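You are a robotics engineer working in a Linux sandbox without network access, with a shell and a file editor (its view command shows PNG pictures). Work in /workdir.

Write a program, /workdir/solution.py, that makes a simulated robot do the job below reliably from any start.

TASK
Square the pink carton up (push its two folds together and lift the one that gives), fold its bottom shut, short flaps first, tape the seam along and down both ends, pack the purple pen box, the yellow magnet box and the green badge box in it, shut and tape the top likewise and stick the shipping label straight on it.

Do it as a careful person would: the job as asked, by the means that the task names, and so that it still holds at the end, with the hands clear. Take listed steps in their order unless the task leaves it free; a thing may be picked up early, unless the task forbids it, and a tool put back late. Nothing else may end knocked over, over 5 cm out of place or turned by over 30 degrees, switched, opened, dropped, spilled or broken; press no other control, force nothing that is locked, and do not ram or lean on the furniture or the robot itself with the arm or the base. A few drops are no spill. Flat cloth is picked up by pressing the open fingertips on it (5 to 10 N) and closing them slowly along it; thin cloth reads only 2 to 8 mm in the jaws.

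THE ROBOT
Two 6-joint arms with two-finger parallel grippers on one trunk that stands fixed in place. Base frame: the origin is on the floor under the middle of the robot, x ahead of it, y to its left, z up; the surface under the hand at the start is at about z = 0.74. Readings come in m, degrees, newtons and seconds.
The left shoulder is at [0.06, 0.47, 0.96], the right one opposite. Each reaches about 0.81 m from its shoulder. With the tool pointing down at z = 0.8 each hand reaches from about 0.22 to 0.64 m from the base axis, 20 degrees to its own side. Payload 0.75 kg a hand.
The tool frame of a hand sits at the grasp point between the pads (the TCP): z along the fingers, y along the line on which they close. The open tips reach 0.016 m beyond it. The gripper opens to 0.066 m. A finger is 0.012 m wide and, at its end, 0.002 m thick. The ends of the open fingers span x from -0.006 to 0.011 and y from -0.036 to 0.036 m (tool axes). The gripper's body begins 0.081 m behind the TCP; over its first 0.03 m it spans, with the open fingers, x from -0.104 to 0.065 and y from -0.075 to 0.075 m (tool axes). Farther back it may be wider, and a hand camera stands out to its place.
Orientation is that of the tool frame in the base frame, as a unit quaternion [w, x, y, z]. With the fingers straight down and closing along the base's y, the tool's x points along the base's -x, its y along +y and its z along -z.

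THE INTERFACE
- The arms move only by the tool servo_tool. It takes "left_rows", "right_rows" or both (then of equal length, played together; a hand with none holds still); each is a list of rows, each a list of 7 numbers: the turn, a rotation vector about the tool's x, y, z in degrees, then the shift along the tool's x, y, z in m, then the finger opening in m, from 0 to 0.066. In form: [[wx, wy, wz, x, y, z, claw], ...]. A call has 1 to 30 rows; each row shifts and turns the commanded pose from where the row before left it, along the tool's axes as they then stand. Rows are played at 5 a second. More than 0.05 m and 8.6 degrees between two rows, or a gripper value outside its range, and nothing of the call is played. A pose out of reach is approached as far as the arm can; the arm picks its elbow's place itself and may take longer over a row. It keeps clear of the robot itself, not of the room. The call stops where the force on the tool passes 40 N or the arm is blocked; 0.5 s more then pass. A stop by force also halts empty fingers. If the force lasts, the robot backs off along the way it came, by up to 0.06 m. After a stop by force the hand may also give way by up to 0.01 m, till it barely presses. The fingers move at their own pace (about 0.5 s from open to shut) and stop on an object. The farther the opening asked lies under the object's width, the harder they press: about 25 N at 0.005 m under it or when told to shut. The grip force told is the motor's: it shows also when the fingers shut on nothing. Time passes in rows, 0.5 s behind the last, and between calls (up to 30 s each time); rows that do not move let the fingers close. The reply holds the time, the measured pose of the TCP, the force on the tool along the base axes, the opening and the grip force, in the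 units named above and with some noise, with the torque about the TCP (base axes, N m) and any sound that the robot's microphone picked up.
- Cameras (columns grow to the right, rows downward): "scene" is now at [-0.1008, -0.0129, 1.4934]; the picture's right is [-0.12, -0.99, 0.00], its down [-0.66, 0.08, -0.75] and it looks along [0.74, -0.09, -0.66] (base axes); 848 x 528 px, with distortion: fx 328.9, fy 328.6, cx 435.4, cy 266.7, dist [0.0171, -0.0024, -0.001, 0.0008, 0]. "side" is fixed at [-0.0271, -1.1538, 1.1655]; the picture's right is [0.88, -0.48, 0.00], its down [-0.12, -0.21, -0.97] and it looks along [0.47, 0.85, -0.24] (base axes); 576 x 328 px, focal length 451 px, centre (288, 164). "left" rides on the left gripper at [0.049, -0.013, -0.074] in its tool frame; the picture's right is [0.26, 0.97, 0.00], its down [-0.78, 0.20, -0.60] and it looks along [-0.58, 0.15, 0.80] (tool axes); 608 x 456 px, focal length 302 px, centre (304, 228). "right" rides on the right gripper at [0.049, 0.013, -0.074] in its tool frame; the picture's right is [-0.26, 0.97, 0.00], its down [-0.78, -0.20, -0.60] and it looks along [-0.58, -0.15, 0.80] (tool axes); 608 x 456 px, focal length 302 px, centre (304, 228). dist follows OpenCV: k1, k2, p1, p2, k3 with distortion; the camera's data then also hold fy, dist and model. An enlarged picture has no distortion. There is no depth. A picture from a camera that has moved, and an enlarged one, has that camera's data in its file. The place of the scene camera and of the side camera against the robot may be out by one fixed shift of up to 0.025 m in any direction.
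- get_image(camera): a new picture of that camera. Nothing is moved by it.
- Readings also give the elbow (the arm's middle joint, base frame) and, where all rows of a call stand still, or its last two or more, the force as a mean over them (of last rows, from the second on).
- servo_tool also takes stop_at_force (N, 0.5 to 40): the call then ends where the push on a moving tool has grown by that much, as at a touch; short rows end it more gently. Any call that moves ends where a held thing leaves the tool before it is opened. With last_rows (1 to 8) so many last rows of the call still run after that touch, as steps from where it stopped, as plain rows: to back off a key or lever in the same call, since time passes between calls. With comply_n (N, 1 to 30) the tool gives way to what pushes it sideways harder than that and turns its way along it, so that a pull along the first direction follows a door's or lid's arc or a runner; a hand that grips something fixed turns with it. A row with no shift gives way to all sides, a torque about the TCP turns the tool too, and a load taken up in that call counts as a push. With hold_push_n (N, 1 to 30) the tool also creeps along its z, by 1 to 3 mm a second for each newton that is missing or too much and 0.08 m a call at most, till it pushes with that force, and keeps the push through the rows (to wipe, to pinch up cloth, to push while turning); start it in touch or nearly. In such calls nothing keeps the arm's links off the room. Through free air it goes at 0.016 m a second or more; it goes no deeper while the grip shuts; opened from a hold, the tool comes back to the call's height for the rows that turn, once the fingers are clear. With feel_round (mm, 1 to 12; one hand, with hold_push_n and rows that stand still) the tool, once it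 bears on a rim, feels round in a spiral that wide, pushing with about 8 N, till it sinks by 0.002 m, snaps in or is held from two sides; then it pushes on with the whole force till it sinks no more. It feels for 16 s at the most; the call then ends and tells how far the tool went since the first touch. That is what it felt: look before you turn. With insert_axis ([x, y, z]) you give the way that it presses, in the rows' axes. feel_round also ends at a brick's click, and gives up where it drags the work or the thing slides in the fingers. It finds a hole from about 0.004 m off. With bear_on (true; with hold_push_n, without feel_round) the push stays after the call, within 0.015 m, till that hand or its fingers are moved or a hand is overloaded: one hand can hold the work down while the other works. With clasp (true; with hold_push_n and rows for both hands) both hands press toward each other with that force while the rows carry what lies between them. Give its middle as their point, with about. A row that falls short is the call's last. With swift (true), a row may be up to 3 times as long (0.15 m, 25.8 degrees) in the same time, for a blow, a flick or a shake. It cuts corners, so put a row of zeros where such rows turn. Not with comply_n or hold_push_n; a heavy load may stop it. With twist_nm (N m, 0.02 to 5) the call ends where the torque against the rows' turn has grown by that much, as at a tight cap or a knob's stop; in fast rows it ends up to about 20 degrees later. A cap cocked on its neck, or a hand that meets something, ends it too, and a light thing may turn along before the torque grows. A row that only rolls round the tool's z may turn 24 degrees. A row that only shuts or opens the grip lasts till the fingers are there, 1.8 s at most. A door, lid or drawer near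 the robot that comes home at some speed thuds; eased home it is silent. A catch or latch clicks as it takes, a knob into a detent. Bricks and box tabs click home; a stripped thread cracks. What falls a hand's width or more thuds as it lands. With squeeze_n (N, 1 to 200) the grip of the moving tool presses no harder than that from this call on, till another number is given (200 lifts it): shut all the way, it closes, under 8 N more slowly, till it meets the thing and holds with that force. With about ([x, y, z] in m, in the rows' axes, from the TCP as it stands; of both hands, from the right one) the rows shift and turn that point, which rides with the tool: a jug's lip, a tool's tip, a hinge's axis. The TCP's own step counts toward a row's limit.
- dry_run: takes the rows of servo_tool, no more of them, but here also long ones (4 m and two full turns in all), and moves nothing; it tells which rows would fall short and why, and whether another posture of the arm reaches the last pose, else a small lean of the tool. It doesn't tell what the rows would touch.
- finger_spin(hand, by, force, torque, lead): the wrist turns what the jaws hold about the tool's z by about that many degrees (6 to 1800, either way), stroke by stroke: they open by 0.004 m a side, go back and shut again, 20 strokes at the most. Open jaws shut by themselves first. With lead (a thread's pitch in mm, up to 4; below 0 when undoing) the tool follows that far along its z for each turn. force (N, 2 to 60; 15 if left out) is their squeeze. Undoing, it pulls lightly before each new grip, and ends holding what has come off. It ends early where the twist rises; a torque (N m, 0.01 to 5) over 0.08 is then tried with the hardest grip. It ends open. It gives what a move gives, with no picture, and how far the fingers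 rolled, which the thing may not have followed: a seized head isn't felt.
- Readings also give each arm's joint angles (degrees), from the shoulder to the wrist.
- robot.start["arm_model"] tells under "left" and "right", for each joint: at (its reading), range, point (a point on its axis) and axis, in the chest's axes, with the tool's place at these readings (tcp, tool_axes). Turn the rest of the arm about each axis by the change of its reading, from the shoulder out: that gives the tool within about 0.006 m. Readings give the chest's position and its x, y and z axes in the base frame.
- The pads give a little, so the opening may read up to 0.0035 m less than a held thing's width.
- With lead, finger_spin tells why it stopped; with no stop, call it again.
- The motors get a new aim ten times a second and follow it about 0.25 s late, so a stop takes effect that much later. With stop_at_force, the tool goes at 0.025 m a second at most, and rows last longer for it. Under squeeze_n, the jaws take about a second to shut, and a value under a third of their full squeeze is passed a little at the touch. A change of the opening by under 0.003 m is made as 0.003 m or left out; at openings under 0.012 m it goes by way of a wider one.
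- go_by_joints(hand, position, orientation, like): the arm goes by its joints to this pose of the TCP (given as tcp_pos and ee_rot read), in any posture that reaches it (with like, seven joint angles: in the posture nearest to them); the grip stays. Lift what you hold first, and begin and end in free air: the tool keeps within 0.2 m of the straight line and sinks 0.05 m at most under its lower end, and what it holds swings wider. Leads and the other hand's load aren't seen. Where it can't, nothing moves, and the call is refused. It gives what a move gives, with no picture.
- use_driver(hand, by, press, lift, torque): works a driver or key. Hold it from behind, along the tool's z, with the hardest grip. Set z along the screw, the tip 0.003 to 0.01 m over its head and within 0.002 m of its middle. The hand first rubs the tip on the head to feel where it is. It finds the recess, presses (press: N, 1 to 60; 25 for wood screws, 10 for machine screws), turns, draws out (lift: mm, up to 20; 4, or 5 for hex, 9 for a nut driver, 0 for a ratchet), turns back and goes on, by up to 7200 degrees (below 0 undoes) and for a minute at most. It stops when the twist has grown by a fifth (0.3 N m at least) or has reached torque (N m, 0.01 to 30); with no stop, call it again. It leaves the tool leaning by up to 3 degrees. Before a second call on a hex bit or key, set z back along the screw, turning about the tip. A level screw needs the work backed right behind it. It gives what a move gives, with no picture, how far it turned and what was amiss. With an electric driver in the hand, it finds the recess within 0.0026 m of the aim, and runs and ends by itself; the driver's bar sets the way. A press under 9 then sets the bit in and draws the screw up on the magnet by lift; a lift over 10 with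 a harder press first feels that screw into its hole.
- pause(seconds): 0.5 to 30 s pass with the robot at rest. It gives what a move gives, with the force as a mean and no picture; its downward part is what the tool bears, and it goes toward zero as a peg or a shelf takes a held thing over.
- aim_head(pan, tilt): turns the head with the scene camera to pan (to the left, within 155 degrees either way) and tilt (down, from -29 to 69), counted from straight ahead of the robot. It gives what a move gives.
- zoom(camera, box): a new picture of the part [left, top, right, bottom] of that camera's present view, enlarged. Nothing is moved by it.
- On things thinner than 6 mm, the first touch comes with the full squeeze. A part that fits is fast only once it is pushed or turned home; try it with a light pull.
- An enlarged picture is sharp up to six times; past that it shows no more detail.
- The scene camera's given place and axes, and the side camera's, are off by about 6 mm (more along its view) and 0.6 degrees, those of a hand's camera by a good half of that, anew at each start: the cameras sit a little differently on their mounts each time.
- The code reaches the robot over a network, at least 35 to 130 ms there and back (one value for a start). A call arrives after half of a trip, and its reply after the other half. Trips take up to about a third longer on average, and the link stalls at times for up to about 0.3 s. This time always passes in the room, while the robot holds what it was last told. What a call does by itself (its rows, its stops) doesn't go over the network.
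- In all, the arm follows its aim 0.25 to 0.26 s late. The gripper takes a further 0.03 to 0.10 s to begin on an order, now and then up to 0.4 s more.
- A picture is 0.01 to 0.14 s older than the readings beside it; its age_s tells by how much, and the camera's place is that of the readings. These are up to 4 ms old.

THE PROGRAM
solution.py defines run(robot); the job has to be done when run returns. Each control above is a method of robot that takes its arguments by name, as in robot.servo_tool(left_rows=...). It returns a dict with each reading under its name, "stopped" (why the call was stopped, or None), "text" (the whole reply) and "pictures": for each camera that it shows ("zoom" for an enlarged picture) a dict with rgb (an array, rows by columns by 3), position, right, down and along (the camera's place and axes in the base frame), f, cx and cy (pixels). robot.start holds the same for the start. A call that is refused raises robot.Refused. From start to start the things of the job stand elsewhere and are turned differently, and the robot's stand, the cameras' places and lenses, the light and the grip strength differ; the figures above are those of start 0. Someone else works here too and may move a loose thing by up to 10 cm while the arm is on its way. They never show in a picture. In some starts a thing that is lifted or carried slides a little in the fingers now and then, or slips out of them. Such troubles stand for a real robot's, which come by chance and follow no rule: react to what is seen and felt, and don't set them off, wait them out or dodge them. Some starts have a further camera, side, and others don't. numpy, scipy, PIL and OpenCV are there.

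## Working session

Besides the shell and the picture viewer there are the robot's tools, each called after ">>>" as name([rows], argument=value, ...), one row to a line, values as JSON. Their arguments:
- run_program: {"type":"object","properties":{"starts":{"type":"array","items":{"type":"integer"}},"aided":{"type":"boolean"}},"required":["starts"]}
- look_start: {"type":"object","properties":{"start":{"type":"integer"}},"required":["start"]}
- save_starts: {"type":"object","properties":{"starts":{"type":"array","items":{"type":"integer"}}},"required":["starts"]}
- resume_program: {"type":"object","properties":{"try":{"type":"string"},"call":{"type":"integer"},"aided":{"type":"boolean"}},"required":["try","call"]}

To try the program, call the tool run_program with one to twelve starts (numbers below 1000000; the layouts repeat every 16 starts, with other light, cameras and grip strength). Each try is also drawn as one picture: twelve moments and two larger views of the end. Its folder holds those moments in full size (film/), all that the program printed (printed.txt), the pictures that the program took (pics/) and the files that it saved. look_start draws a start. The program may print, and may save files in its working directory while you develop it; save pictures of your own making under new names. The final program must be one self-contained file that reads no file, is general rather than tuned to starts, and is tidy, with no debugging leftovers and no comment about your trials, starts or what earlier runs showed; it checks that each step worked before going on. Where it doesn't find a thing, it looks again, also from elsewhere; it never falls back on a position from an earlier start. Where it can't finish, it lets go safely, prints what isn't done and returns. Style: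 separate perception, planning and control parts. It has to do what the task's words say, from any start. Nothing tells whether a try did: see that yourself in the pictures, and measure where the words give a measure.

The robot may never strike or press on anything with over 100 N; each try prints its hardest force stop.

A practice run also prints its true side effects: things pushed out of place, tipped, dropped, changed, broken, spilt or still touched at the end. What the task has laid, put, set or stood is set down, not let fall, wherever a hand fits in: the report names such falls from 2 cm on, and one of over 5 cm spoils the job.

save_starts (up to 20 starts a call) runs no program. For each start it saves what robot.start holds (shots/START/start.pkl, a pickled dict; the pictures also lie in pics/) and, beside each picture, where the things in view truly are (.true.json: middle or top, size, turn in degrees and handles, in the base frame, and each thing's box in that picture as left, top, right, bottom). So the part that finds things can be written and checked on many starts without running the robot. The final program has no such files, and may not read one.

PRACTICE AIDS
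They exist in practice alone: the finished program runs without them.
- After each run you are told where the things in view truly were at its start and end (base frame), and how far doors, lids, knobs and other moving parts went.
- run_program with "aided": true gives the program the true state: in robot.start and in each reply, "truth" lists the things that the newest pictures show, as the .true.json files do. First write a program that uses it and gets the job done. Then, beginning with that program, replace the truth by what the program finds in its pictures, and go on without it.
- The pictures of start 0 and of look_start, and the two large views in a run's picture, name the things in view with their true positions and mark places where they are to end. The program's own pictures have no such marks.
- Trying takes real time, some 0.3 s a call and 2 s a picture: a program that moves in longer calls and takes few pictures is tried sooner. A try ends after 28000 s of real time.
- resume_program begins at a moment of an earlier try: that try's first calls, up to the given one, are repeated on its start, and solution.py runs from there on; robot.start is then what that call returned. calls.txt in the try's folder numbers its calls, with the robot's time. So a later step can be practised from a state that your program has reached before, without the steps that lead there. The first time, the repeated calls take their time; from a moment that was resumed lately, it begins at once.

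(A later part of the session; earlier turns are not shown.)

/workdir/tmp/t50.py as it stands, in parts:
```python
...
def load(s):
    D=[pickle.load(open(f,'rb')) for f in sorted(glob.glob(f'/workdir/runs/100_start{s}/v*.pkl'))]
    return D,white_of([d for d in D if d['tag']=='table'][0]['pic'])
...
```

```bash
cd /workdir; tail -c +20001 dev/job.py
```

```text
  hands, u = self.hands, flat.u
        fold, slide = flat.at(-(LENGTH + CARD) / 2, 0, 0.004), np.clip(flat.middle[1] + 0.17, 0, 0.08)
        for angle in (angle for angle in (45, 60, 75, 92) if angle > first):
            share = min(1, (angle - first) / (80 - first))
            hands.move(left=plan_fold(flat, 'left', fold + u * slide * share, 38 + 9 * share, u * 5 - Z * 1.5),
                       right=plan_corner(flat, fold + u * slide * share, angle, -u * 3 - Z * angle / 30), speed=0.08, rest=0)
        fold = fold + u * ((hands['left'].tip - fold) @ u)
        hands.move(right=plan_corner(flat, fold, 94, -u * 2 - Z * 7), speed=0.06)
        see('square', 'left', 'right')  # dev
        hands.move(left=[lifted(hands['left'].way, by) for by in (-u * 0.04, -u * 0.12 + Z * 0.2)])
        hands.move(right=plan_corner(flat, fold, 106, -u - Z * 9), speed=0.05)
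        hands.move(right=[plan_corner(flat, fold + u * 0.01, angle, -Z * 8) for angle in (120, 130, 138)], speed=0.06)
        see('overbent', 'right')  # dev
        hands.call('pause', seconds=4)
        hands.move(right=[lifted(plan_corner(flat, fold, angle, 0), (u + Z) * off)
                          for angle, off in ((130, 0.01), (115, 0.02), (100, 0.03), (85, 0.05))], speed=0.1)
        hands.home(*HANDS)

    def square(self):
        goal = Place(np.array([self.front, -0.11, TABLE]), -90)

        def is_square():
            _, self.tube, self.opening = self.eyes.find('carton', find_tube)
            print('   tube', self.tube, self.opening)  # dev
            return self.opening > 72

        def push_and_lift():
            self.clear_table()
            flat = Place(np.r_[self.tube.at(-WIDTH / 2 * cosd(self.opening))[:2], TABLE], self.tube.yaw)
            if self.opening < 12 and not flat.near(goal, 0.018, 5):
                return self.drag(flat, goal)
            for hand in HANDS:
                self.hands[hand].contact = fold_contact(hand)
            if self.opening < 12:
                self.pop(flat)
            else:
                self.take_corner(flat, self.opening)
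            self.open_out(flat, max(25, self.opening))

        self.achieve(is_square, push_and_lift, 'the carton does not stay square', 10)

    def stand_up(self):
        """Square the carton, and stand it on its top flaps."""
        hands, goal = self.hands, self.side_place(ON_FLAPS)
        self.carton, self.flaps = None, {'left': 0, 'right': 0, 'near': 0, 'far': 0}

        def stands():
            self.carton = self.carton and self.eyes.find('carton', lambda view: find_standing(view, goal, self.flaps))
            return bool(self.carton)

        def swing():
            self.square()
            ways = plan_stand_up(self.tube, goal)
            hands.enter(left=ways)
            hands.move(left=ways[1])
            hands.settle('left')
            hands.move(left=ways[2], speed=0.08)
            hands.fingers('left', SHUT, 15)
            see('flap pinched', 'left')  # dev
            require(hands['left'].gap > 0.0015, 'the fingers have missed the flap')
            self.carton = goal
            hands.move(left=ways[3:8], speed=0.1, turn=30)
            hands.move(left=ways[8], speed=0.03)
            see('stood', 'left')  # dev
            hands.fingers('left', 0.04)
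            hands.move(left=ways[9:], speed=0.1)
            hands.home('left')

        self.achieve(stands, swing, 'the carton does not stand')

    # ---- shutting and taping

    def look(self, **flaps):
        """Find the carton and its flaps, which are thought to stand at the given angles."""
        self.carton, self.flaps = self.eyes.carton(self.carton, {**self.flaps, **flaps})
        return self.carton

    def side_place(self, height):
        return Place(np.array([self.front + 0.01, -0.055, height]), -72)

    def bring(self, goal, spread=False):
        """Draw the carton to goal by its long flaps and, if asked, bend them outward; by its walls where they lean in."""
        hands, spreading = self.hands, [spread]

        def carry():
            plans = {hand: plan_carry(self.carton, goal, hand, float(np.clip(-self.flaps[hand], -10, 35)), spreading[0]) for hand in HANDS}
            take, draw, bend, leave = ({hand: plans[hand][k] for hand in HANDS} for k in range(4))
            hands.enter(**plans)
            hands.move(**take, speed=0.08)
            hands.move(**{hand: Way(grip=SHUT) for hand in HANDS}, rest=5, options={'squeeze_n': 12})
            see('flaps pinched', 'left', 'right')  # dev
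            require(all(hands[hand].gap > 0.0015 for hand in HANDS), 'the fingers have missed a flap')
            hands.move(**draw, speed=0.08, turn=25)
            self.carton = goal
            hands.move(**{hand: Way(grip=0.03) for hand in HANDS}, options={'squeeze_n': 200})
            if spreading[0]:
                hands.move(**bend, speed=0.06, rest=8)
                self.flaps.update(left=-15, right=-15)
                spreading[0] = False
            hands.move(**leave, speed=0.08)
            hands.home(*HANDS)

        def slide():
            plans = plan_slide(self.carton, goal)
            hands.enter(**plans)
            hands.move(**part(plans, 1, 2))
            hands.move(**part(plans, 2, 3), speed=0.04)
            hands.bear(*HANDS)
            hands.move(**part(plans, 3, -2), speed=0.05, turn=20)
            self.carton = goal
            hands.move(**part(plans, -2), speed=0.1)
            hands.home(*HANDS)

        self.achieve(lambda: self.look().near(goal, 0.02, 7) and not spreading[0], lambda: slide() if self.long_flaps_in() else carry(),
                     'the carton cannot be drawn into place')

    def long_flaps_in(self):
        return max(self.flaps['left'], self.flaps['right']) > 25

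    def shut_short_flaps(self):
        """Fold both well past shut and hold them there, so that they spring back no further than shut."""
        hands, empty = self.hands, self.carton.middle[2] > UPRIGHT
        self.bring(self.side_place(self.carton.middle[2]), empty or max(self.flaps['left'], self.flaps['right']) > -4)
        ways = {'left': plan_short_flap(self.carton, 'left', 148 if empty else 138), 'right': plan_short_flap(self.carton, 'right', 148)}
        hands.enter(**{hand: [lifted(w[0], Z * 0.04)] + w for hand, w in ways.items()})
        hands.move(**ways, speed=0.06, turn=30)
        see('short flaps', 'left', 'right')  # dev
        hands.call('pause', seconds=25)
        hands.move(**{hand: [lifted(w[5], Z * 0.005), lifted(w[4], Z * 0.02), lifted(w[4], Z * 0.11)] for hand, w in ways.items()}, speed=0.08)
        hands.home(*HANDS)
        self.look(near=85, far=85)
        require(min(self.flaps['near'], self.flaps['far']) > 55, 'a short flap has stayed open')

    def shut_long_flaps(self):
        """One after the other; in the end the left hand holds both down."""
        hands, carton, empty = self.hands, self.carton, self.carton.middle[2] > UPRIGHT
        plans = {'left': plan_back_stop(carton) if empty else plan_wedge(carton), 'right': plan_first_flap(carton)}
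        hands.enter(right=plans['right'], left=plans['left'] + ([] if empty else plan_climb(carton)) + plan_second_flap(carton) + plan_straddle(carton))
        hands.move(**part(plans, 1, 3), speed=0.06)
        if not empty:
            sunk = hands.bear('left')
            plans['left'] = [way._replace(p=way.p + sunk) for way in plans['left']]
        hands.move(**part(plans, 3), speed=0.06)
        see('first flap', 'left', 'right')  # dev
        require(np.linalg.norm(hands['right'].miss) < 0.025, 'the right flap has jammed')
        require(self.look(right=90).near(carton, 0.03, 10), 'the carton has slid away from the hand')
        carton, held = self.carton, hands['right'].way
        hands.move(left=plans['left'][1] if empty else plan_climb(carton))
        hands.move(left=plan_second_flap(carton), right=[held._replace(push=held.push + carton.a * brace) for brace in (0, 1.5, 3.5, 2, 0)], speed=0.05)
        see('second flap', 'left', 'right')  # dev
        require(np.linalg.norm(hands['left'].miss) < 0.025, 'the left flap has jammed')
        hands.call('pause', seconds=5)
        straddle = plan_straddle(self.look(left=90))
        hands.move(left=straddle[:-2], speed=0.1)
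        hands.settle('left')
        hands.move(left=straddle[-2:], speed=0.05)
        hands.move(right=[lifted(held, Z * 0.01), lifted(held, Z * 0.1 - carton.a * 0.06)])
        hands.home('right')
        see('straddle', 'left')  # dev
        self.look()
        require(min(self.flaps['left'], self.flaps['right']) > 65, 'a long flap has sprung open')

    def tape(self):
        hands, gun, carton = self.hands, self.gun, self.carton
        try:
            gun.take(carton)
            gun.up_far_end()
            gun.along_top(0.065, 0.03)
            beside = plan_side_hold(carton)
            hands.move(left=beside[:-1], speed=0.12)
            hands.move(left=beside[-1], speed=0.05)
            gun.along_top(-0.01, -0.05, -0.09)
            gun.down_near_end()
        finally:
            if gun.held:
                gun.put_back()

    def tidy_gun(self):
        self.achieve(self.gun.is_in_place, lambda: self.gun.fetch(self.look()), 'the tape gun cannot be brought to its place', 6)

    def seal(self):
        """Shut the flaps that point up, the short ones first, and tape the seam."""
        def is_sealed():
            carton = self.look()
            view = self.eyes.view(carton.middle, 0.18)
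            share = seam_tape(view, carton)
            if share < 0.15:
                self.flaps.update({side: min(self.flaps[side], 50) for side in HANDS})
                self.look()
            return (share > 0.95 and end_is_taped(view, carton, -1)
                    and end_is_taped(self.hand_look('right', plan_far_look(carton)), carton, 1))

        def shut_and_tape():
            self.tidy_gun()
            if not self.long_flaps_in():
                self.shut_short_flaps()
                see('mark', 'short')  # dev
            self.bring(Place(np.array([self.front, -0.105, self.carton.middle[2]]), -23))
            see('mark', 'work')  # dev
            self.shut_long_flaps()
            see('mark', 'long')  # dev
            self.tape()

        self.achieve(is_sealed, shut_and_tape, 'the seam is not taped', 5)

    # ---- packing and labelling

    def turn_over(self):
        hands, goal = self.hands, Place(np.array([self.front - 0.015, 0, UPRIGHT]), -20)

        def is_turned():
            carton = self.look()
            return seam_tape(self.eyes.view(carton.middle, 0.18), carton) < 0.4

        def clasp_and_turn():
            self.tidy_gun()
            self.clear_table()
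            carton = self.look()
            plans = {hand: plan_turn_over(carton, goal, hand) for hand in HANDS}
            hands.enter(**plans)
            hands.move(**part(plans, 1, 2))
            hands.settle(*HANDS)
            hands.move(**part(plans, 2, 3), speed=0.04)
            hands.bear(*HANDS)
            see('clasped', 'left', 'right')  # dev
            hands.move(**part(plans, 3, -3), speed=0.08, turn=30)
            hands.move(**part(plans, -3, -2), speed=0.03)
            see('turned', 'left', 'right')  # dev
            hands.move(**part(plans, -2), speed=0.1)
            hands.home(*HANDS)

        self.achieve(is_turned, clasp_and_turn, 'the carton cannot be turned over', 3)
        self.carton, self.flaps = goal, dict.fromkeys(self.flaps, 0)
        self.bring(goal._replace(middle=goal.middle + Y * 0.015), True)

    def pack(self, name):
        hands, eyes = self.hands, self.eyes

        def is_packed():
            finder = partial(find_packed, carton=self.look(), name=name)
            self.boxes[name] = (finder(eyes.view(*eyes.WHOLE)) or finder(self.hand_look('right', plan_overlook('right', self.carton.middle, 0.08)))
                                or eyes.find(f'{name} box', finder))
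            return self.boxes[name] is True

        def put_in():
            carton, size = self.carton, self.boxes[name].size
            ways = [plan_packing(carton, name, size, above) for above in (0.21, 0.11, 0.07, 0.02)]
            box, pitch, roll = self.pick(name, PACKING[name][2], self.obstacles(name) + [carton], ways)
            width = hands['left'].gap
            try:
                hands.move(left=[plan_box_grip(box, pitch, roll, 0.21)] + ways[:2], turn=50)
                hands.settle('left')
                hands.move(left=ways[2:] + [plan_packing(carton, name, size, -0.002, 1.5)], speed=0.06)
                see('box in', 'left')  # dev
                require(hands['left'].miss[2] < 0.012, f'the {name} box does not go down')
            except Trouble:
                if hands['left'].gap > width - 0.008:
                    self.set_down(box, pitch, roll, 0.21)
                raise
            hands.fingers('left', min(OPEN, width + 0.014))
            hands.move(left=ways[::-1], speed=0.1)
            hands.home('left')

        self.achieve(is_packed, put_in, f'the {name} box is not in the carton', 6)
        del self.boxes[name]

    def stick_label(self):
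        hands = self.hands

        def is_stuck():
            top = self.look().middle[2] + LID
            view = self.eyes.view(self.carton.middle, 0.18)
            self.stuck = find_label(view, view.masks['pink'], top)
            print('   label on carton', self.stuck, self.carton)  # dev
            return self.stuck is not None

        def press(spot, *us):
            for u in us:
                hands.move(right=[plan_smoothing(spot, u, *step) for step in ((0.018,), (0, 6), (0, 6))], speed=0.06)
                if u != 0:
                    hands.move(right=plan_smoothing(spot, u, 0.018), rest=0)

        def peel_and_lay():
            label = self.eyes.find('label', find_fed_label, self.label.at(0.012), 0.13)
            (take, peel), lay, spot = plan_peeling(label), plan_laying(self.carton), label_spot(self.carton)
            hands.enter(left=take + peel + lay)
            hands.move(left=take[1])
            hands.settle('left')
            hands.move(left=take[2], speed=0.04)
            hands.fingers('left', SHUT)
            see('label pinched', 'left')  # dev
            hands.move(left=peel, speed=0.05)
            hands.move(left=lay[:2])
            left_behind = find_fed_label(self.eyes.view(label.at(0.012), 0.13))
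            require(not (left_behind and left_behind.near(label, 0.015, 10)), 'the label has stayed on its feeder')
            hands.settle('left')
            see('label over', 'left')  # dev
            hands.move(left=lay[2:5], speed=0.03)
            hands.enter(right=[plan_smoothing(spot, 0.04, 0.08), plan_smoothing(spot, -0.04, 0)])
            press(spot, 0.04, 0)
            hands.move(left=lay[5], rest=3)
            hands.move(left=lay[6], speed=0.04)
            hands.move(left=lay[7])
            hands.home('left')
            hands.move(right=plan_smoothing(spot, 0, 0.018), rest=0)
            press(spot, -0.04)
            hands.move(right=plan_smoothing(spot, -0.04, 0.1))
            hands.home('right')

        self.achieve(is_stuck, peel_and_lay, 'the label is not on the carton', 3)
        require(abs(wrap(self.stuck.yaw - self.carton.yaw, 180)) < 6, 'the label is askew')


def run(robot):
    job = Job(robot)
    steps = job.steps()
    for k, (_, step) in enumerate(steps):
        try:
            step()
        except Trouble as trouble:
            job.withdraw()
            print(f'Stopped: {trouble}. Not done: ' + '; '.join(name for name, _ in steps[k:]) + '.')
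            return
    print('The carton is packed, taped and labelled.')
```

```bash
cd /workdir; cat dev/vision.py
```

```text
from plan import *

from scipy.ndimage import binary_fill_holes
from scipy.optimize import least_squares

# -------------------------------------------------------------- perception

POINT = np.array([0.003, 0, TIP])    # the middle of the shut fingers' ends, in the tool's axes
COLOURS = {'pink': (350, 21, 0.17), 'purple': (269, 24, 0.22), 'yellow': (48, 9, 0.3), 'green': (116, 30, 0.22),
           'orange': (28, 10, 0.5), 'teal': (183, 16, 0.33)}    # hue, its spread, least saturation


class Screen(np.ndarray):
    """The corners of a solid that hides those before it in a list."""


class View:
    """A picture with its colours balanced, and the camera that took it."""

    def __init__(self, picture, white, correction=np.zeros(6), decoys=()):
        self.position = picture['position'] + correction[:3]
        self.axes = turned(correction[3:]) @ np.array([picture['right'], picture['down'], picture['along']])
        self.f, self.centre = picture['f'], np.array([picture['cx'], picture['cy']])
        self.rgb = cv2.GaussianBlur(picture['rgb'].astype(np.float32), (0, 0), 1.0) / np.float32(white)
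        hue, saturation, self.value = cv2.split(cv2.cvtColor(self.rgb, cv2.COLOR_RGB2HSV))
        self.masks = {name: (np.abs(wrap(hue - middle)) < spread) & (saturation > least) & (saturation * self.value > 0.06)
                      for name, (middle, spread, least) in COLOURS.items()}
        self.coloured = np.any(list(self.masks.values()), axis=0)
        self.dark = (self.value < 0.45) & ~self.coloured
        self.plain = ~self.coloured & ~self.dark
        self.masks['pink'] &= self.cover(decoys) == 0

    def project(self, points):
        local = (np.asarray(points) - self.position) @ self.axes.T
        return self.centre + self.f * local[..., :2] / np.maximum(local[..., 2:], 0.02)

    def on_level(self, pixels, z):
        """Where the pixels' rays meet the height z."""
        rays = np.c_[(np.asarray(pixels) - self.centre) / self.f, np.ones(len(pixels))] @ self.axes
        return self.position + rays * (z - self.position[2]) / np.minimum(rays[:, 2:], -1e-3)

    def pixel_size(self, point):
        return (point - self.position) @ self.axes[2] / self.f

    def cover(self, solids):
        """The pixels that convex solids take up."""
        canvas = np.zeros(self.value.shape, np.uint8)
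        for points in solids:
            cv2.fillConvexPoly(canvas, cv2.convexHull(np.int32(self.project(points) * 16)), int(not isinstance(points, Screen)), shift=4)
        return canvas

    def layer(self, colour, behind=False):
        """Where a colour is seen, and where it would be: the plain background, or that behind, shows round it."""
        _, parts, statistics, _ = cv2.connectedComponentsWithStats(np.uint8(self.masks[colour]))
        areas = np.r_[0, statistics[1:, cv2.CC_STAT_AREA]]
        mask = (areas > areas.max() / 12)[parts]
        enclosed = binary_fill_holes(cv2.morphologyEx(np.uint8(mask), cv2.MORPH_CLOSE, np.ones((9, 9))))
        return mask, mask | (self.plain | behind) & ~enclosed


def blobs(mask, least=30):
    """The outlines of a mask's parts, the largest first."""
    outlines = cv2.findContours(np.uint8(mask), cv2.RETR_EXTERNAL, cv2.CHAIN_APPROX_NONE)[0]
    return sorted((o[:, 0] for o in outlines if cv2.contourArea(o) > least), key=cv2.contourArea, reverse=True)


def filled_in(outline, shape):
    return cv2.fillConvexPoly(np.zeros(shape, np.uint8), cv2.convexHull(outline), 1) > 0


def rectangle(points):
    """The smallest rectangle round points on one level, with u along its longer side, and its sides."""
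    middle, sides, angle = cv2.minAreaRect(np.float32(points[:, :2]))
    return Place(np.r_[middle, points[0, 2]], wrap(angle + 90 * (sides[1] > sides[0]), 180)), sorted(sides, reverse=True)


def fit(view, layers, model, guess, spread, grains):
    """Make the outlines of model(values), a list of solids for each layer, match the picture, from coarse to fine.

    Gives the values, and the share of the model's visible area that does not match.
    """
    guess, spread = np.array(guess, float), np.array(spread, float)
    corners = np.vstack(sum(model(guess), []))
    size, pixels = view.pixel_size(corners.mean(0)), view.project(corners)
    low = np.maximum(pixels.min(0) - 0.05 / size, 0).astype(int)
    high = np.maximum(pixels.max(0) + 0.05 / size, low + 1).astype(int)
    window = np.s_[low[1]:high[1], low[0]:high[0]]
    seen, known = (np.float32([layer[k][window] for layer in layers]) for k in (0, 1))
    if min(seen.shape[1:]) * size < 0.04:
        return guess, 1.0

    def drawn(x):
        return np.float32([view.cover(solids)[window] for solids in model(guess + x * spread)]) * known

    def residuals(x, grain):
        scale = min(1, size / grain)
        small = [cv2.GaussianBlur(cv2.resize(image, None, fx=scale, fy=scale, interpolation=cv2.INTER_AREA), (0, 0), 1)
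                 for image in drawn(x) - seen]
        return np.r_[np.ravel(small) * 0.25 * (grain / 0.002) ** 1.2, x]

    x = np.zeros(len(guess))
    reach = [np.abs(view.project(np.vstack(sum(model(guess + step), []))) - pixels).max() * size for step in np.diag(spread / 10)]
    for grain in grains:
        steps = np.diag(np.minimum(0.05 * grain / np.maximum(reach, 1e-6), 1))
        now = residuals(x, grain)
        for _ in range(8):
            slopes = np.array([(residuals(x + step, grain) - residuals(x - step, grain)) / (2 * step.sum()) for step in steps])
            change = -np.linalg.solve(slopes @ slopes.T, slopes @ now)
            trials = [(x + change * share, residuals(x + change * share, grain)) for share in (0.4, 1, 2)]
            best, after = min(trials, key=lambda trial: trial[1] @ trial[1])
            if after @ after > 0.998 * (now @ now):
                break
            x, now = best, after
    model_area = drawn(x)
    return guess + x * spread, np.abs(model_area - seen).sum() / max(model_area.sum(), 1)


# the things' shapes as lists of convex solids

def block(middle, axes, size):
    return np.array([middle + axes @ (np.multiply([x, y, z], size) / 2) for x in (-1, 1) for y in (-1, 1) for z in (-1, 1)])


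def drum(middle, axes, radius, length):
    return np.array([middle + axes @ (along(angle) * radius + Z * z) for angle in range(0, 360, 15) for z in (-length / 2, length / 2)])


def carton_solids(eye, middle, u, v, shear, flaps, others):
    """A tube and its flaps' faces toward the eye: those at one end stand at the given angles, the others all alike."""
    across, axis, body, faces = u * cosd(shear) + v * sind(shear), np.cross(u, v), [], []
    normal = np.cross(across, axis)
    walls = {'left': (across * WIDTH, v, u, LENGTH, LONG_HINGE), 'right': (-across * WIDTH, -v, u, LENGTH, LONG_HINGE),
             'far': (u * LENGTH, normal, across, WIDTH, SHORT_HINGE), 'near': (-u * LENGTH, -normal, across, WIDTH, SHORT_HINGE)}
    for name, (offset, out, side, length, hinge) in walls.items():
        for end, angle in ((axis, flaps.get(name, 0)), (-axis, others)):
            crease, outside = middle + (offset + out * CARD) / 2 + end * hinge, out * cosd(angle) + end * sind(angle)
            body += [crease + (out * CARD + side * length * s) / 2 for s in (-1, 1)]
            start = crease + outside * np.sign((eye - crease) @ outside) * CARD / 2
            faces.append(np.array([start + side * s * (length - CARD) / 2 + (end * cosd(angle) - out * sind(angle)) * r
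                                   for s in (-1, 1) for r in (-CARD / 2, FLAP)]))
    return [np.array(body)] + faces


def gun_solids(roller, axes):
    """The orange parts, roll and tape, and the teal ones, hub and handle."""
    roll = roller + axes @ GUN_ROLL
    web = np.vstack([drum(roller, axes, ROLLER, 0.048), block(roll + axes @ [-0.009, -0.051, 0], axes, np.array([0, 0, 0.048]))])
    return [[drum(roll, axes, 0.054, 0.048), web],
            [drum(roll, axes, 0.036, 0.05), block(roller + axes @ GUN_HANDLE, axes, np.array([0.12, 0.024, 0.036]))]]


# finding things in a view

def find_fingertips(view, p, R):
    """The pixel of the shut fingers' point, by the match of their dark wedge; None if it does not stand out."""
    def wedge(length):
        return [[p + R @ [POINT[0] + x * (0.006 + 0.2 * back), y * (0.0012 + 0.33 * back), TIP - back]
                 for back in (0, length) for x in (-1, 1) for y in (-1, 1)]]

    tip = view.project(p + R @ POINT)
    size = view.pixel_size(p)
    inside, band = view.cover(wedge(0.014)), int(0.012 / size) | 1
    outside = cv2.dilate(inside, cv2.getStructuringElement(cv2.MORPH_ELLIPSE, (band, band))) > view.cover(wedge(0.04))
    if not inside.any():
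        return None
    x, y, w, h = cv2.boundingRect(np.uint8(outside) | inside)
    template = np.float32(inside / inside.sum() - outside / outside.sum())[y:y + h, x:x + w]
    scores = cv2.matchTemplate(np.clip((0.85 - view.value) / 0.3, 0, 1) * ~view.coloured, template, cv2.TM_CCORR)
    rows, columns = np.indices(scores.shape)
    _, best, _, at = cv2.minMaxLoc(scores * (np.hypot(columns - x, rows - y) * size < 0.08))
    return tip + at - [x, y] if best > 0.68 else None


def calibration(sightings):
    """The camera's shift and turn, and each arm's joint offsets, that bring the fingertips onto their pixels."""
    spread = np.array([0.015] * 3 + [0.5] * 3 + [1, 0.3, 0.5, 2.5, 2, 0] * 2)

    def split(x):
        camera, *offsets = np.split(x * spread, 3)
        return camera, dict(zip(HANDS, offsets))

    def misses(x):
        camera, offsets = split(x)
        for view, hand, q, pixel in sightings:
            p, R = forward(hand, q + offsets[hand])
            local = turned(camera[3:]) @ view.axes @ (p + R @ POINT - view.position - camera[:3])
            yield local[:2] - (pixel - view.centre) / view.f * local[2]

    while all(sum(hand == sighting[1] for sighting in sightings) >= 5 for hand in HANDS):
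        x = least_squares(lambda x: np.r_[np.ravel(list(misses(x))) / 0.001, x], np.zeros(len(spread))).x
        off = np.linalg.norm(list(misses(x)), axis=1)
        if off.max() < 0.003:
            return split(x)
        sightings = sightings[:off.argmax()] + sightings[off.argmax() + 1:]
    return None


def table_white(picture):
    """The colour of the table, which stands for grey: the commonest of the light and pale ones."""
    samples = cv2.resize(np.float32(picture['rgb']), (32, 20), interpolation=cv2.INTER_AREA).reshape(-1, 3) + 1
    samples = samples[samples.max(1) > 0.45 * np.percentile(samples.max(1), 90)]
    paleness = samples.min(1) / samples.max(1)
    samples = samples[paleness > 0.85 * np.percentile(paleness, 85)]
    looks = np.log(samples) - np.log(samples).mean(1, keepdims=True) * 0.75
    alike = np.abs(looks[:, None] - looks).max(2) < 0.04
    return np.median(samples[alike[alike.sum(1).argmax()]], axis=0)


def find_decoys(view):
    """Generous outlines of whatever is pink behind the work, like drawings of the carton."""
    outlines = [view.on_level(outline, TABLE) for outline in blobs(view.masks['pink'], 10)]
    return [1.3 * points - 0.3 * points.mean(0) for points in outlines if points[:, 0].min() > 0.68]


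def find_table_edge(view):
    """How far ahead the table begins."""
    xs = np.arange(0.2, 0.45, 0.002)
    pixels = np.float32(view.project([[[x, y, TABLE] for x in xs] for y in np.linspace(-0.45, 0.4, 40)]))
    grey = cv2.remap(np.float32(view.plain & (view.value > 0.88)), pixels, None, cv2.INTER_NEAREST).mean(0)
    return xs[np.argmax(grey > grey.max() / 2)] if grey.max() > 0.25 else None


def on_table(view, mask, z, depth=0.82):
    """The mask's parts, largest first, as points on a level; those beyond the work's part of the table are left out."""
    for outline in blobs(cv2.morphologyEx(np.uint8(mask), cv2.MORPH_CLOSE, np.ones((3, 3)))):
        points = view.on_level(outline, z)
        if 0.22 < points[:, 0].mean() < depth and abs(points[:, 1].mean()) < 0.75:
            yield outline, points


def find_box(view, name):
    """A box's place and its size as it lies, on its bottom or on a side."""
    length, width, height = BOXES[name]
    pixels = [outline for outline, _ in on_table(view, view.masks[name], TABLE + height / 2)]
    if not pixels:
        return None
    near = [p for p in pixels if np.linalg.norm(p.mean(0) - pixels[0].mean(0)) * view.pixel_size(X / 2 + Z * TABLE) < length]
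    whole = filled_in(np.vstack(near), view.value.shape)
    first = rectangle(view.on_level(np.vstack(near), TABLE + height / 2))[0]
    layers, results = [(whole, whole | view.plain)], []
    for k, size in enumerate(([length, width, height], [length, height, width], [width, height, length])):
        for turn in (0, 45, 90, 135) if length < 0.1 else (0,):
            (x, y, yaw), misfit = fit(view, layers, lambda v: [[block([v[0], v[1], TABLE + size[2] / 2], rot(Z, v[2]), size)]],
                                      [*first.middle[:2], first.yaw + turn], [0.02, 0.02, 40], (0.003, 0.001))
            results.append((misfit + 0.03 * (k > 0), Place(np.array([x, y, TABLE + size[2] / 2]), wrap(yaw, 180), size)))
        if min(misfit for misfit, _ in results) < 0.07:
            break
    misfit, box = min(results, key=lambda result: result[0])
    return box if misfit < 0.25 else None


def find_label(view, ground, z):
    """The bright label that lies level at the height z, within the outline of a mask."""
    for outline, points in on_table(view, ground, z):
        within = filled_in(outline, view.value.shape)
        paper = cv2.morphologyEx(np.uint8(within & view.plain & (view.value > 0.8)), cv2.MORPH_CLOSE, np.ones((5, 5)))
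        for inner, points in on_table(view, cv2.morphologyEx(paper, cv2.MORPH_OPEN, np.ones((7, 7))), z):
            first, sides = rectangle(points)
            if abs(sides[0] - LABEL[0]) < 0.025 and abs(sides[1] - LABEL[1]) < 0.03:
                (x, y, yaw), misfit = fit(view, [(cv2.fillPoly(np.zeros_like(paper), [inner], 1), within)],
                                          lambda v: [[block([v[0], v[1], z], rot(Z, v[2]), [*LABEL, 0])]],
                                          [*first.middle[:2], first.yaw], [0.02, 0.02, 20], (0.003, 0.001))
                if misfit < 0.15:
                    return Place(np.array([x, y, z]), wrap(yaw, 180))
    return None


def find_fed_label(view):
    feeder = cv2.morphologyEx(np.uint8((view.value < 0.62) & ~view.coloured), cv2.MORPH_OPEN, np.ones((3, 3)))
    return find_label(view, feeder, TABLE + FEEDER[2])


def find_lying_gun(view):
    """The roller and the axes of the gun: on its side plate as a rule, but after a fall on any of its sides."""
    level, layers = TABLE + GUN_LEVEL, [view.layer('orange'), view.layer('teal')]
    handle = next((points.mean(0) for _, points in on_table(view, view.masks['teal'], level, 0.95)), None)
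    rolls = [points.mean(0) for _, points in on_table(view, view.masks['orange'], level, 0.95) if min(rectangle(points)[1]) > 0.04]
    if handle is None or not rolls:
        return None
    roll = min(rolls, key=lambda roll: np.linalg.norm(roll - handle))

    def matched(rise, turn, yaw):
        resting = rot(Y, -rise) @ rot(X, turn)
        height = TABLE + 0.004 * cosd(turn) ** 2 - np.vstack(sum(gun_solids(np.zeros(3), resting), []))[:, 2].min()

        def pose(v):
            axes = rot(Z, v[2]) @ resting
            return np.r_[v[:2] - (axes @ GUN_ROLL)[:2], height], axes

        def solids(v):
            roller, axes = pose(v)
            plate = (roller + GUN_PLATE @ axes.T).view(Screen)
            return [layer + [plate] * int((view.position - plate[0]) @ axes[:, 2] < 0) for layer in gun_solids(roller, axes)]

        values, misfit = fit(view, layers, solids, [*roll[:2], yaw], [0.03, 0.03, 15], (0.012, 0.005, 0.0015))
        return misfit, pose(values)

    results = []
    for more in (0, 25, -25, 180):
        for rise, turn in GUN_RESTS:
            if not any(misfit < 0.25 for misfit, _ in results):
                results.append(matched(rise, turn, heading(roll - handle) - 12 * cosd(turn) + more))
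    print('   gun misfit', [round(float(r[0]), 2) for r in results][-6:], np.round(min(results, key=lambda r: r[0])[1][0], 3), np.round(min(results, key=lambda r: r[0])[1][1][2], 1))  # dev
    misfit, gun = min(results, key=lambda result: result[0])
    return gun if misfit < 0.42 else None


def find_held_gun(view, carton, hold, p, R, push):
    """How the gun sits in a tool at p, R: it may have swung round the line on which the fingers close."""
    def solids(v):
        return gun_solids(*held_gun(hold.moved(*v), p, R, push))
    (orange, known), teal = (view.layer(colour, view.masks['pink']) for colour in ('orange', 'teal'))
    clear = view.cover([block(carton.at(z=LID - 0.03), rot(Z, carton.yaw), [LENGTH + 0.02, 0.064, 0.06])]) == 0
    values, misfit = fit(view, [(orange & clear, known & clear), teal], solids, [0, 0], [0.002, 8], (0.012, 0.005, 0.002))
    print('   held', np.round(values * [1000, 1]), round(misfit, 2))  # dev
    return hold.moved(*values) if misfit < 0.7 else None


def pink_middle(view, z):
    return next((points.mean(0) for outline, points in on_table(view, view.masks['pink'], z) if max(rectangle(points)[1]) > 0.15), None)


def match_tube(view, middle, yaw, opening, doubt=30):
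    """The misfit of a carton that lies on a long wall, its place, and how far it has opened."""
    def place(v):
        return Place(np.array([v[0], v[1], TABLE + CARD + WIDTH / 2 * sind(v[3])]), v[2])
    values, misfit = fit(view, [view.layer('pink')], lambda v: [carton_solids(view.position, place(v).middle, place(v).u, Z, v[3], {}, 0)],
                         [*middle[:2], yaw, opening], [0.05, 0.05, 20, doubt], (0.015, 0.006, 0.002))
    return misfit, place(values), values[3]


def find_tube(view):
    middle, results = pink_middle(view, TABLE + 0.06), []
    if middle is None:
        return None
    for yaw, opening in ((-90, 85), (-90, 15), (-65, 10), (-90, 45), (-65, 85), (-115, 85), (-115, 10), (-40, 85)):
        results.append(match_tube(view, middle, yaw, opening))
        if results[-1][0] < 0.025:
            break
    print('   tube', [(round(float(r[0]), 3), round(r[2])) for r in results])  # dev
    best = min(results, key=lambda result: result[0])
    return best if best[0] < 0.12 else None


def find_carton(view, guess, flaps):
    """The misfit of a carton that stands as high as guess, its place, and the angles of its upper flaps."""
    height, layers, results = guess.middle[2], [view.layer('pink')], []
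    spread = [0.03, 0.03, 15, 3 if height > UPRIGHT else 0.3, 12, 12, 12, 12]

    def solids(v):
        carton = Place(np.array([v[0], v[1], height]), v[2])
        return [carton_solids(view.position, carton.middle, carton.u, carton.a, v[3], dict(zip(flaps, v[4:])), 0 if height > UPRIGHT else 90)]

    middle = pink_middle(view, height)
    if middle is None:
        return None
    for start, turn in [(guess.middle, 0)] + [(middle, turn) for turn in (0, 30, -30, 60, -60, 90)]:
        values, misfit = fit(view, layers, solids, [*start[:2], wrap(guess.yaw + turn + 45, 180) - 45, 90, *flaps.values()], spread, (0.012, 0.005))
        for k in range(4, 8):
            for angle in (-20, 0, 30, 55) + (90,) * (k > 5):
                trial, less = fit(view, layers, solids, np.r_[values[:k], angle, values[k + 1:]], spread, ())
                if less < misfit - 0.005:
                    values, misfit = trial, less
        results.append(fit(view, layers, solids, values, spread, (0.005, 0.002)))
        if results[-1][1] < 0.08:
            break
    values, misfit = min(results, key=lambda result: result[1])
    print('   carton', [round(float(r[1]), 3) for r in results], np.round(values[:2] * 1000), np.round(values[2:]))  # dev
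    carton = Place(np.r_[values[:2], height], values[2], (LENGTH + 2 * CARD, WIDTH + 2 * CARD))
    return (misfit, carton, dict(zip(flaps, np.minimum(values[4:], 95)))) if misfit < 0.12 else None


def find_standing(view, guess, flaps):
    """The place of a carton that stands on its flaps; False if it is lying."""
    standing = find_carton(view, guess, flaps)
    lying = None if standing and standing[0] < 0.03 else find_tube(view)
    if standing and (not lying or standing[0] < lying[0]):
        return standing[1]
    return False if lying else None


def find_packed(view, carton, name):
    """True if the box shows in the carton's mouth; else its place on the table."""
    mouth = view.cover([block(carton.at(z=LID + FLAP / 2), rot(Z, carton.yaw), [LENGTH, WIDTH, FLAP])]) > 0
    inside, area = view.masks[name] & mouth, view.pixel_size(carton.middle) ** 2
    if cv2.morphologyEx(np.uint8(inside), cv2.MORPH_OPEN, np.ones((3, 3))).sum() * area > max(4e-5, view.masks[name].sum() * area / 2):
        return True
    return find_box(view, name)


def taped(view, carton, spots, half):
    """The share of the spots (u, z) that tape crosses within half of the seam's line; it is much less blue than the card."""
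    points = [[carton.at(u, a, LID + z) for a in np.arange(-half, half + 0.001, 0.004)] for u, z in spots]
    red, green, blue = cv2.remap(view.rgb, np.float32(view.project(points)), None, cv2.INTER_LINEAR).T
    print('   tape', ''.join('%x' % min(n, 15) for n in (green - blue > 0.13 * red).sum(0)))  # dev
    return np.mean((green - blue > 0.13 * red).sum(0) >= 7)


def seam_tape(view, carton):
    return taped(view, carton, [(u, 0) for u in np.arange(-0.11, 0.111, 0.004)], 0.018)


def end_is_taped(view, carton, end):
    """Whether the tape runs down the far (1) or the near (-1) end."""
    taped(view, carton, [(end * (LENGTH / 2 + CARD), -down) for down in np.arange(0, 0.1, 0.005)], 0.044)  # dev
    return taped(view, carton, [(end * (LENGTH / 2 + CARD), -down) for down in np.arange(0.016, 0.043, 0.002)], 0.044) > 0.75


class Eyes:
    """Finds things with the head's camera and, where that fails, from elsewhere."""

    WHOLE = (np.array([0.48, -0.08, TABLE]), 0.38)
    OPEN_FLAPS = {'left': -15, 'right': -15, 'near': 0, 'far': 0}

    def __init__(self, arms):
        self.arms, self.correction, self.decoys, self.pan = arms, np.zeros(6), [], None

    def turn_head(self, pan):
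        if pan != self.pan:
            self.arms.call('aim_head', pan=pan, tilt=50)
            self.pan, self.overview = pan, self.arms.call('get_image', camera='scene')['pictures']['scene']

    def zoom(self, point, half):
        """A picture that reaches half above and below a point."""
        whole = View(self.overview, 255, self.correction)
        size = np.array(whole.value.shape[::-1])
        reach = size * min(half / whole.pixel_size(point) / size[1], 0.49)
        middle = np.clip(whole.project(point), reach, size - reach)
        return self.arms.call('zoom', camera='scene', box=np.int32([middle - reach, middle + reach]).ravel().tolist())['pictures']['zoom']

    def view(self, point, half, pan=0):
        self.turn_head(pan)
        return View(self.zoom(point, half), self.white, self.correction, self.decoys)

    def hand_view(self, hand):
        arm = self.arms[hand]
        picture, (p, R) = self.arms.call('get_image', camera=hand)['pictures'][hand], forward(hand, arm.q - arm.offset)
        placed = {key: arm.R @ R.T @ picture[key] for key in ('right', 'down', 'along')}
        return View({**picture, **placed, 'position': arm.p + arm.R @ R.T @ (picture['position'] - p)}, table_white(picture))

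    def views(self, point, half):
        yield self.view(point, half)
        yield from (self.view(*self.WHOLE, pan) for pan in (0, 20, -20))
        yield from map(self.hand_view, HANDS)

    def find(self, what, finder, point=WHOLE[0], half=WHOLE[1]):
        found = next((found for found in map(finder, self.views(point, half)) if found is not None), None)
        require(found is not None, f'the {what} is not to be seen')
        return found

    def balance(self):
        self.turn_head(0)
        self.white = table_white(self.zoom(*self.WHOLE))

    def sighting(self, hand):
        """The view and the pixel of a hand's shut fingertips, with its joints as they read."""
        arm = self.arms[hand]
        view = self.view(arm.tip, 0.11)
        pixel = find_fingertips(view, arm.p, arm.R)
        return [] if pixel is None else [(view, hand, arm.q, pixel)]

    def boxes(self, names):
        view = self.view(*self.WHOLE)
        return {name: find_box(view, name) or self.find(f'{name} box', lambda view: find_box(view, name)) for name in names}

    def carton(self, guess, flaps):
        return self.find('carton', lambda view: find_carton(view, guess, flaps), guess.at(z=0.01), 0.22)[1:]
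```

```bash
cd /workdir; ls shots; ls shots/0 shots/0/pics 2>/dev/null; python3 - <<'E'
import json,glob
for s in range(16):
    fs=glob.glob(f'shots/{s}/**/*scene*.true.json',recursive=True)
    if not fs: print(s,'none'); continue
    d=json.load(open(fs[0]))
    if s==0: print(json.dumps(d)[:2500])
    things=d if isinstance(d,list) else d.get('things',d)
    for t in things:
        n=t.get('name','')
        if 'label' in n or 'feeder' in n: print(s,n,{k:v for k,v in t.items() if k not in('name','box')})
E
```

```text
0
1
10
11
12
13
14
15
2
20
23
26
28
3
32
33
34
36
37
4
5
6
7
8
9
shots/0:
pics
start.pkl

shots/0/pics:
000_left.json
000_left.png
000_left.true.json
000_right.json
000_right.png
000_right.true.json
000_scene.json
000_scene.png
000_scene.true.json
000_side.json
000_side.png
000_side.true.json
{"time_s": 0.0, "things": [{"name": "pink carton", "centre": [0.484, -0.111, 0.742], "size": [0.24, 0.101, 0.004], "yaw": -94.0, "tilt": 0, "foot_top_z": [0.74, 0.743]}, {"name": "purple pen box", "centre": [0.449, 0.227, 0.755], "size": [0.165, 0.036, 0.03], "yaw": 104.0, "tilt": 0, "foot_top_z": [0.74, 0.77], "box": [289, 326, 356, 362]}, {"name": "pink carton inside", "top": [0.44, -0.108, 0.828], "size": [0.228, 0.158], "yaw": -94.0}, {"name": "yellow magnet box", "centre": [0.347, 0.117, 0.756], "size": [0.075, 0.05, 0.032], "yaw": 147.0, "tilt": 0, "foot_top_z": [0.74, 0.772], "box": [345, 354, 381, 393]}, {"name": "green badge box", "centre": [0.484, 0.087, 0.758], "size": [0.055, 0.05, 0.036], "yaw": -165.0, "tilt": 0, "foot_top_z": [0.74, 0.776], "box": [365, 314, 388, 341]}, {"name": "shipping label", "centre": [0.653, 0.113, 0.815], "size": [0.076, 0.114, 0.0], "yaw": -112.0, "tilt": 0, "foot_top_z": [0.814, 0.816], "box": [348, 259, 384, 288]}, {"name":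 "pink carton back bottom flap", "centre": [0.379, -0.274, 0.752], "handles": [[0.342, -0.31, 0.752]], "moves": "turns", "axis": [-0.07, -1.0, 0.0], "pivot": [0.422, -0.277, 0.752], "now": 0.0, "shut_open": [90.0, 0.0], "box": [467, 332, 561, 364]}, {"name": "pink carton front bottom flap", "centre": [0.39, -0.104, 0.742], "handles": [[0.358, -0.063, 0.742]], "moves": "turns", "axis": [0.07, 1.0, 0.0], "pivot": [0.433, -0.107, 0.742], "now": 0.0, "shut_open": [90.0, 0.0], "box": [405, 337, 496, 369]}, {"name": "pink carton left bottom flap", "centre": [0.397, -0.069, 0.749], "handles": [[0.36, -0.094, 0.75]], "moves": "turns", "axis": [-0.07, -1.0, 0.03], "pivot": [0.44, -0.072, 0.749], "now": 0.0, "shut_open": [90.0, 0.0], "box": [405, 334, 469, 367]}, {"name": "pink carton right bottom flap", "centre": [0.38, -0.309, 0.745], "handles": [[0.348, -0.279, 0.744]], "moves": "turns", "axis": [0.07, 1.0, -0.03], "pivot": [0.424, -0.312, 0.745], "now": -0.0, "shut_open": [90.0, 0.0]}, {"name": "pink carton back wall", "centre": [0.473, -0.28, 0.752], "moves": "turns", "axis": [-1.0, 0.07, 0.0], "pivot": [0.465, -0.4, 0.75], "now": 178.0, "shut_open": [90.0, 0.0], "box": [461, 304, 552, 336]}, {"name": "pink carton left wall", "centre": [0.486, -0.076, 0.749], "moves": "turns", "axis": [-1.0, 0.07, 0.0], "pivot": [0.481, -0.16, 0.75], "now": 2.0, "shut_open": [90.0, 0.0], "box": [404, 308, 465, 339]}, {"name": "pink carton right wall", "centre": [0.47, -0.315, 0.745], "moves": "turns", "axis": [-1.0, 0
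0 shipping label {'centre': [0.653, 0.113, 0.815], 'size': [0.076, 0.114, 0.0], 'yaw': -112.0, 'tilt': 0, 'foot_top_z': [0.814, 0.816]}
1 shipping label {'centre': [0.6, 0.12, 0.815], 'size': [0.076, 0.114, 0.0], 'yaw': -90.0, 'tilt': 0, 'foot_top_z': [0.814, 0.816]}
1 label feeder {'centre': [0.626, 0.12, 0.777], 'size': [0.12, 0.118, 0.075], 'yaw': -90.0, 'tilt': 0, 'foot_top_z': [0.74, 0.815]}
2 shipping label {'centre': [0.627, 0.129, 0.815], 'size': [0.076, 0.114, 0.0], 'yaw': -97.0, 'tilt': 0, 'foot_top_z': [0.814, 0.816]}
2 label feeder {'centre': [0.653, 0.126, 0.777], 'size': [0.12, 0.118, 0.075], 'yaw': -97.0, 'tilt': 0, 'foot_top_z': [0.74, 0.815]}
3 shipping label {'centre': [0.653, 0.085, 0.815], 'size': [0.076, 0.114, 0.0], 'yaw': -119.0, 'tilt': 0, 'foot_top_z': [0.814, 0.816]}
4 shipping label {'centre': [0.609, 0.097, 0.815], 'size': [0.076, 0.114, 0.0], 'yaw': -92.0, 'tilt': 0, 'foot_top_z': [0.814, 0.816]}
5 shipping label {'centre': [0.629, 0.096, 0.815], 'size': [0.076, 0.114, 0.0], 'yaw': -72.0, 'tilt': 0, 'foot_top_z': [0.814, 0.816]}
6 shipping label {'centre': [0.613, 0.137, 0.815], 'size': [0.076, 0.114, 0.0], 'yaw': -75.0, 'tilt': 0, 'foot_top_z': [0.814, 0.816]}
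7 shipping label {'centre': [0.626, 0.142, 0.815], 'size': [0.076, 0.114, 0.0], 'yaw': -78.0, 'tilt': 0, 'foot_top_z': [0.814, 0.816]}
8 shipping label {'centre': [0.643, 0.091, 0.815], 'size': [0.076, 0.114, 0.0], 'yaw': -87.0, 'tilt': 0, 'foot_top_z': [0.814, 0.816]}
9 shipping label {'centre': [0.618, 0.085, 0.815], 'size': [0.076, 0.114, 0.0], 'yaw': -115.0, 'tilt': 0, 'foot_top_z': [0.814, 0.816]}
9 label feeder {'centre': [0.642, 0.074, 0.777], 'size': [0.12, 0.118, 0.075], 'yaw': -115.0, 'tilt': 0, 'foot_top_z': [0.74, 0.815]}
10 shipping label {'centre': [0.624, 0.174, 0.815], 'size': [0.076, 0.114, 0.0], 'yaw': -111.0, 'tilt': 0, 'foot_top_z': [0.814, 0.816]}
11 shipping label {'centre': [0.648, 0.115, 0.815], 'size': [0.076, 0.114, 0.0], 'yaw': -118.0, 'tilt': 0, 'foot_top_z': [0.814, 0.816]}
12 shipping label {'centre': [0.707, 0.169, 0.815], 'size': [0.076, 0.114, 0.0], 'yaw': -59.0, 'tilt': 0, 'foot_top_z': [0.814, 0.816]}
12 label feeder {'centre': [0.729, 0.182, 0.777], 'size': [0.12, 0.118, 0.075], 'yaw': -59.0, 'tilt': 0, 'foot_top_z': [0.74, 0.815]}
13 shipping label {'centre': [0.6, 0.17, 0.815], 'size': [0.076, 0.114, 0.0], 'yaw': -90.0, 'tilt': 0, 'foot_top_z': [0.814, 0.816]}
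13 label feeder {'centre': [0.626, 0.17, 0.777], 'size': [0.12, 0.118, 0.075], 'yaw': -90.0, 'tilt': 0, 'foot_top_z': [0.74, 0.815]}
14 shipping label {'centre': [0.623, 0.123, 0.815], 'size': [0.076, 0.114, 0.0], 'yaw': -118.0, 'tilt': 0, 'foot_top_z': [0.814, 0.816]}
14 label feeder {'centre': [0.646, 0.111, 0.777], 'size': [0.12, 0.118, 0.075], 'yaw': -118.0, 'tilt': 0, 'foot_top_z': [0.74, 0.815]}
15 shipping label {'centre': [0.6, 0.12, 0.815], 'size': [0.076, 0.114, 0.0], 'yaw': -90.0, 'tilt': 0, 'foot_top_z': [0.814, 0.816]}
```

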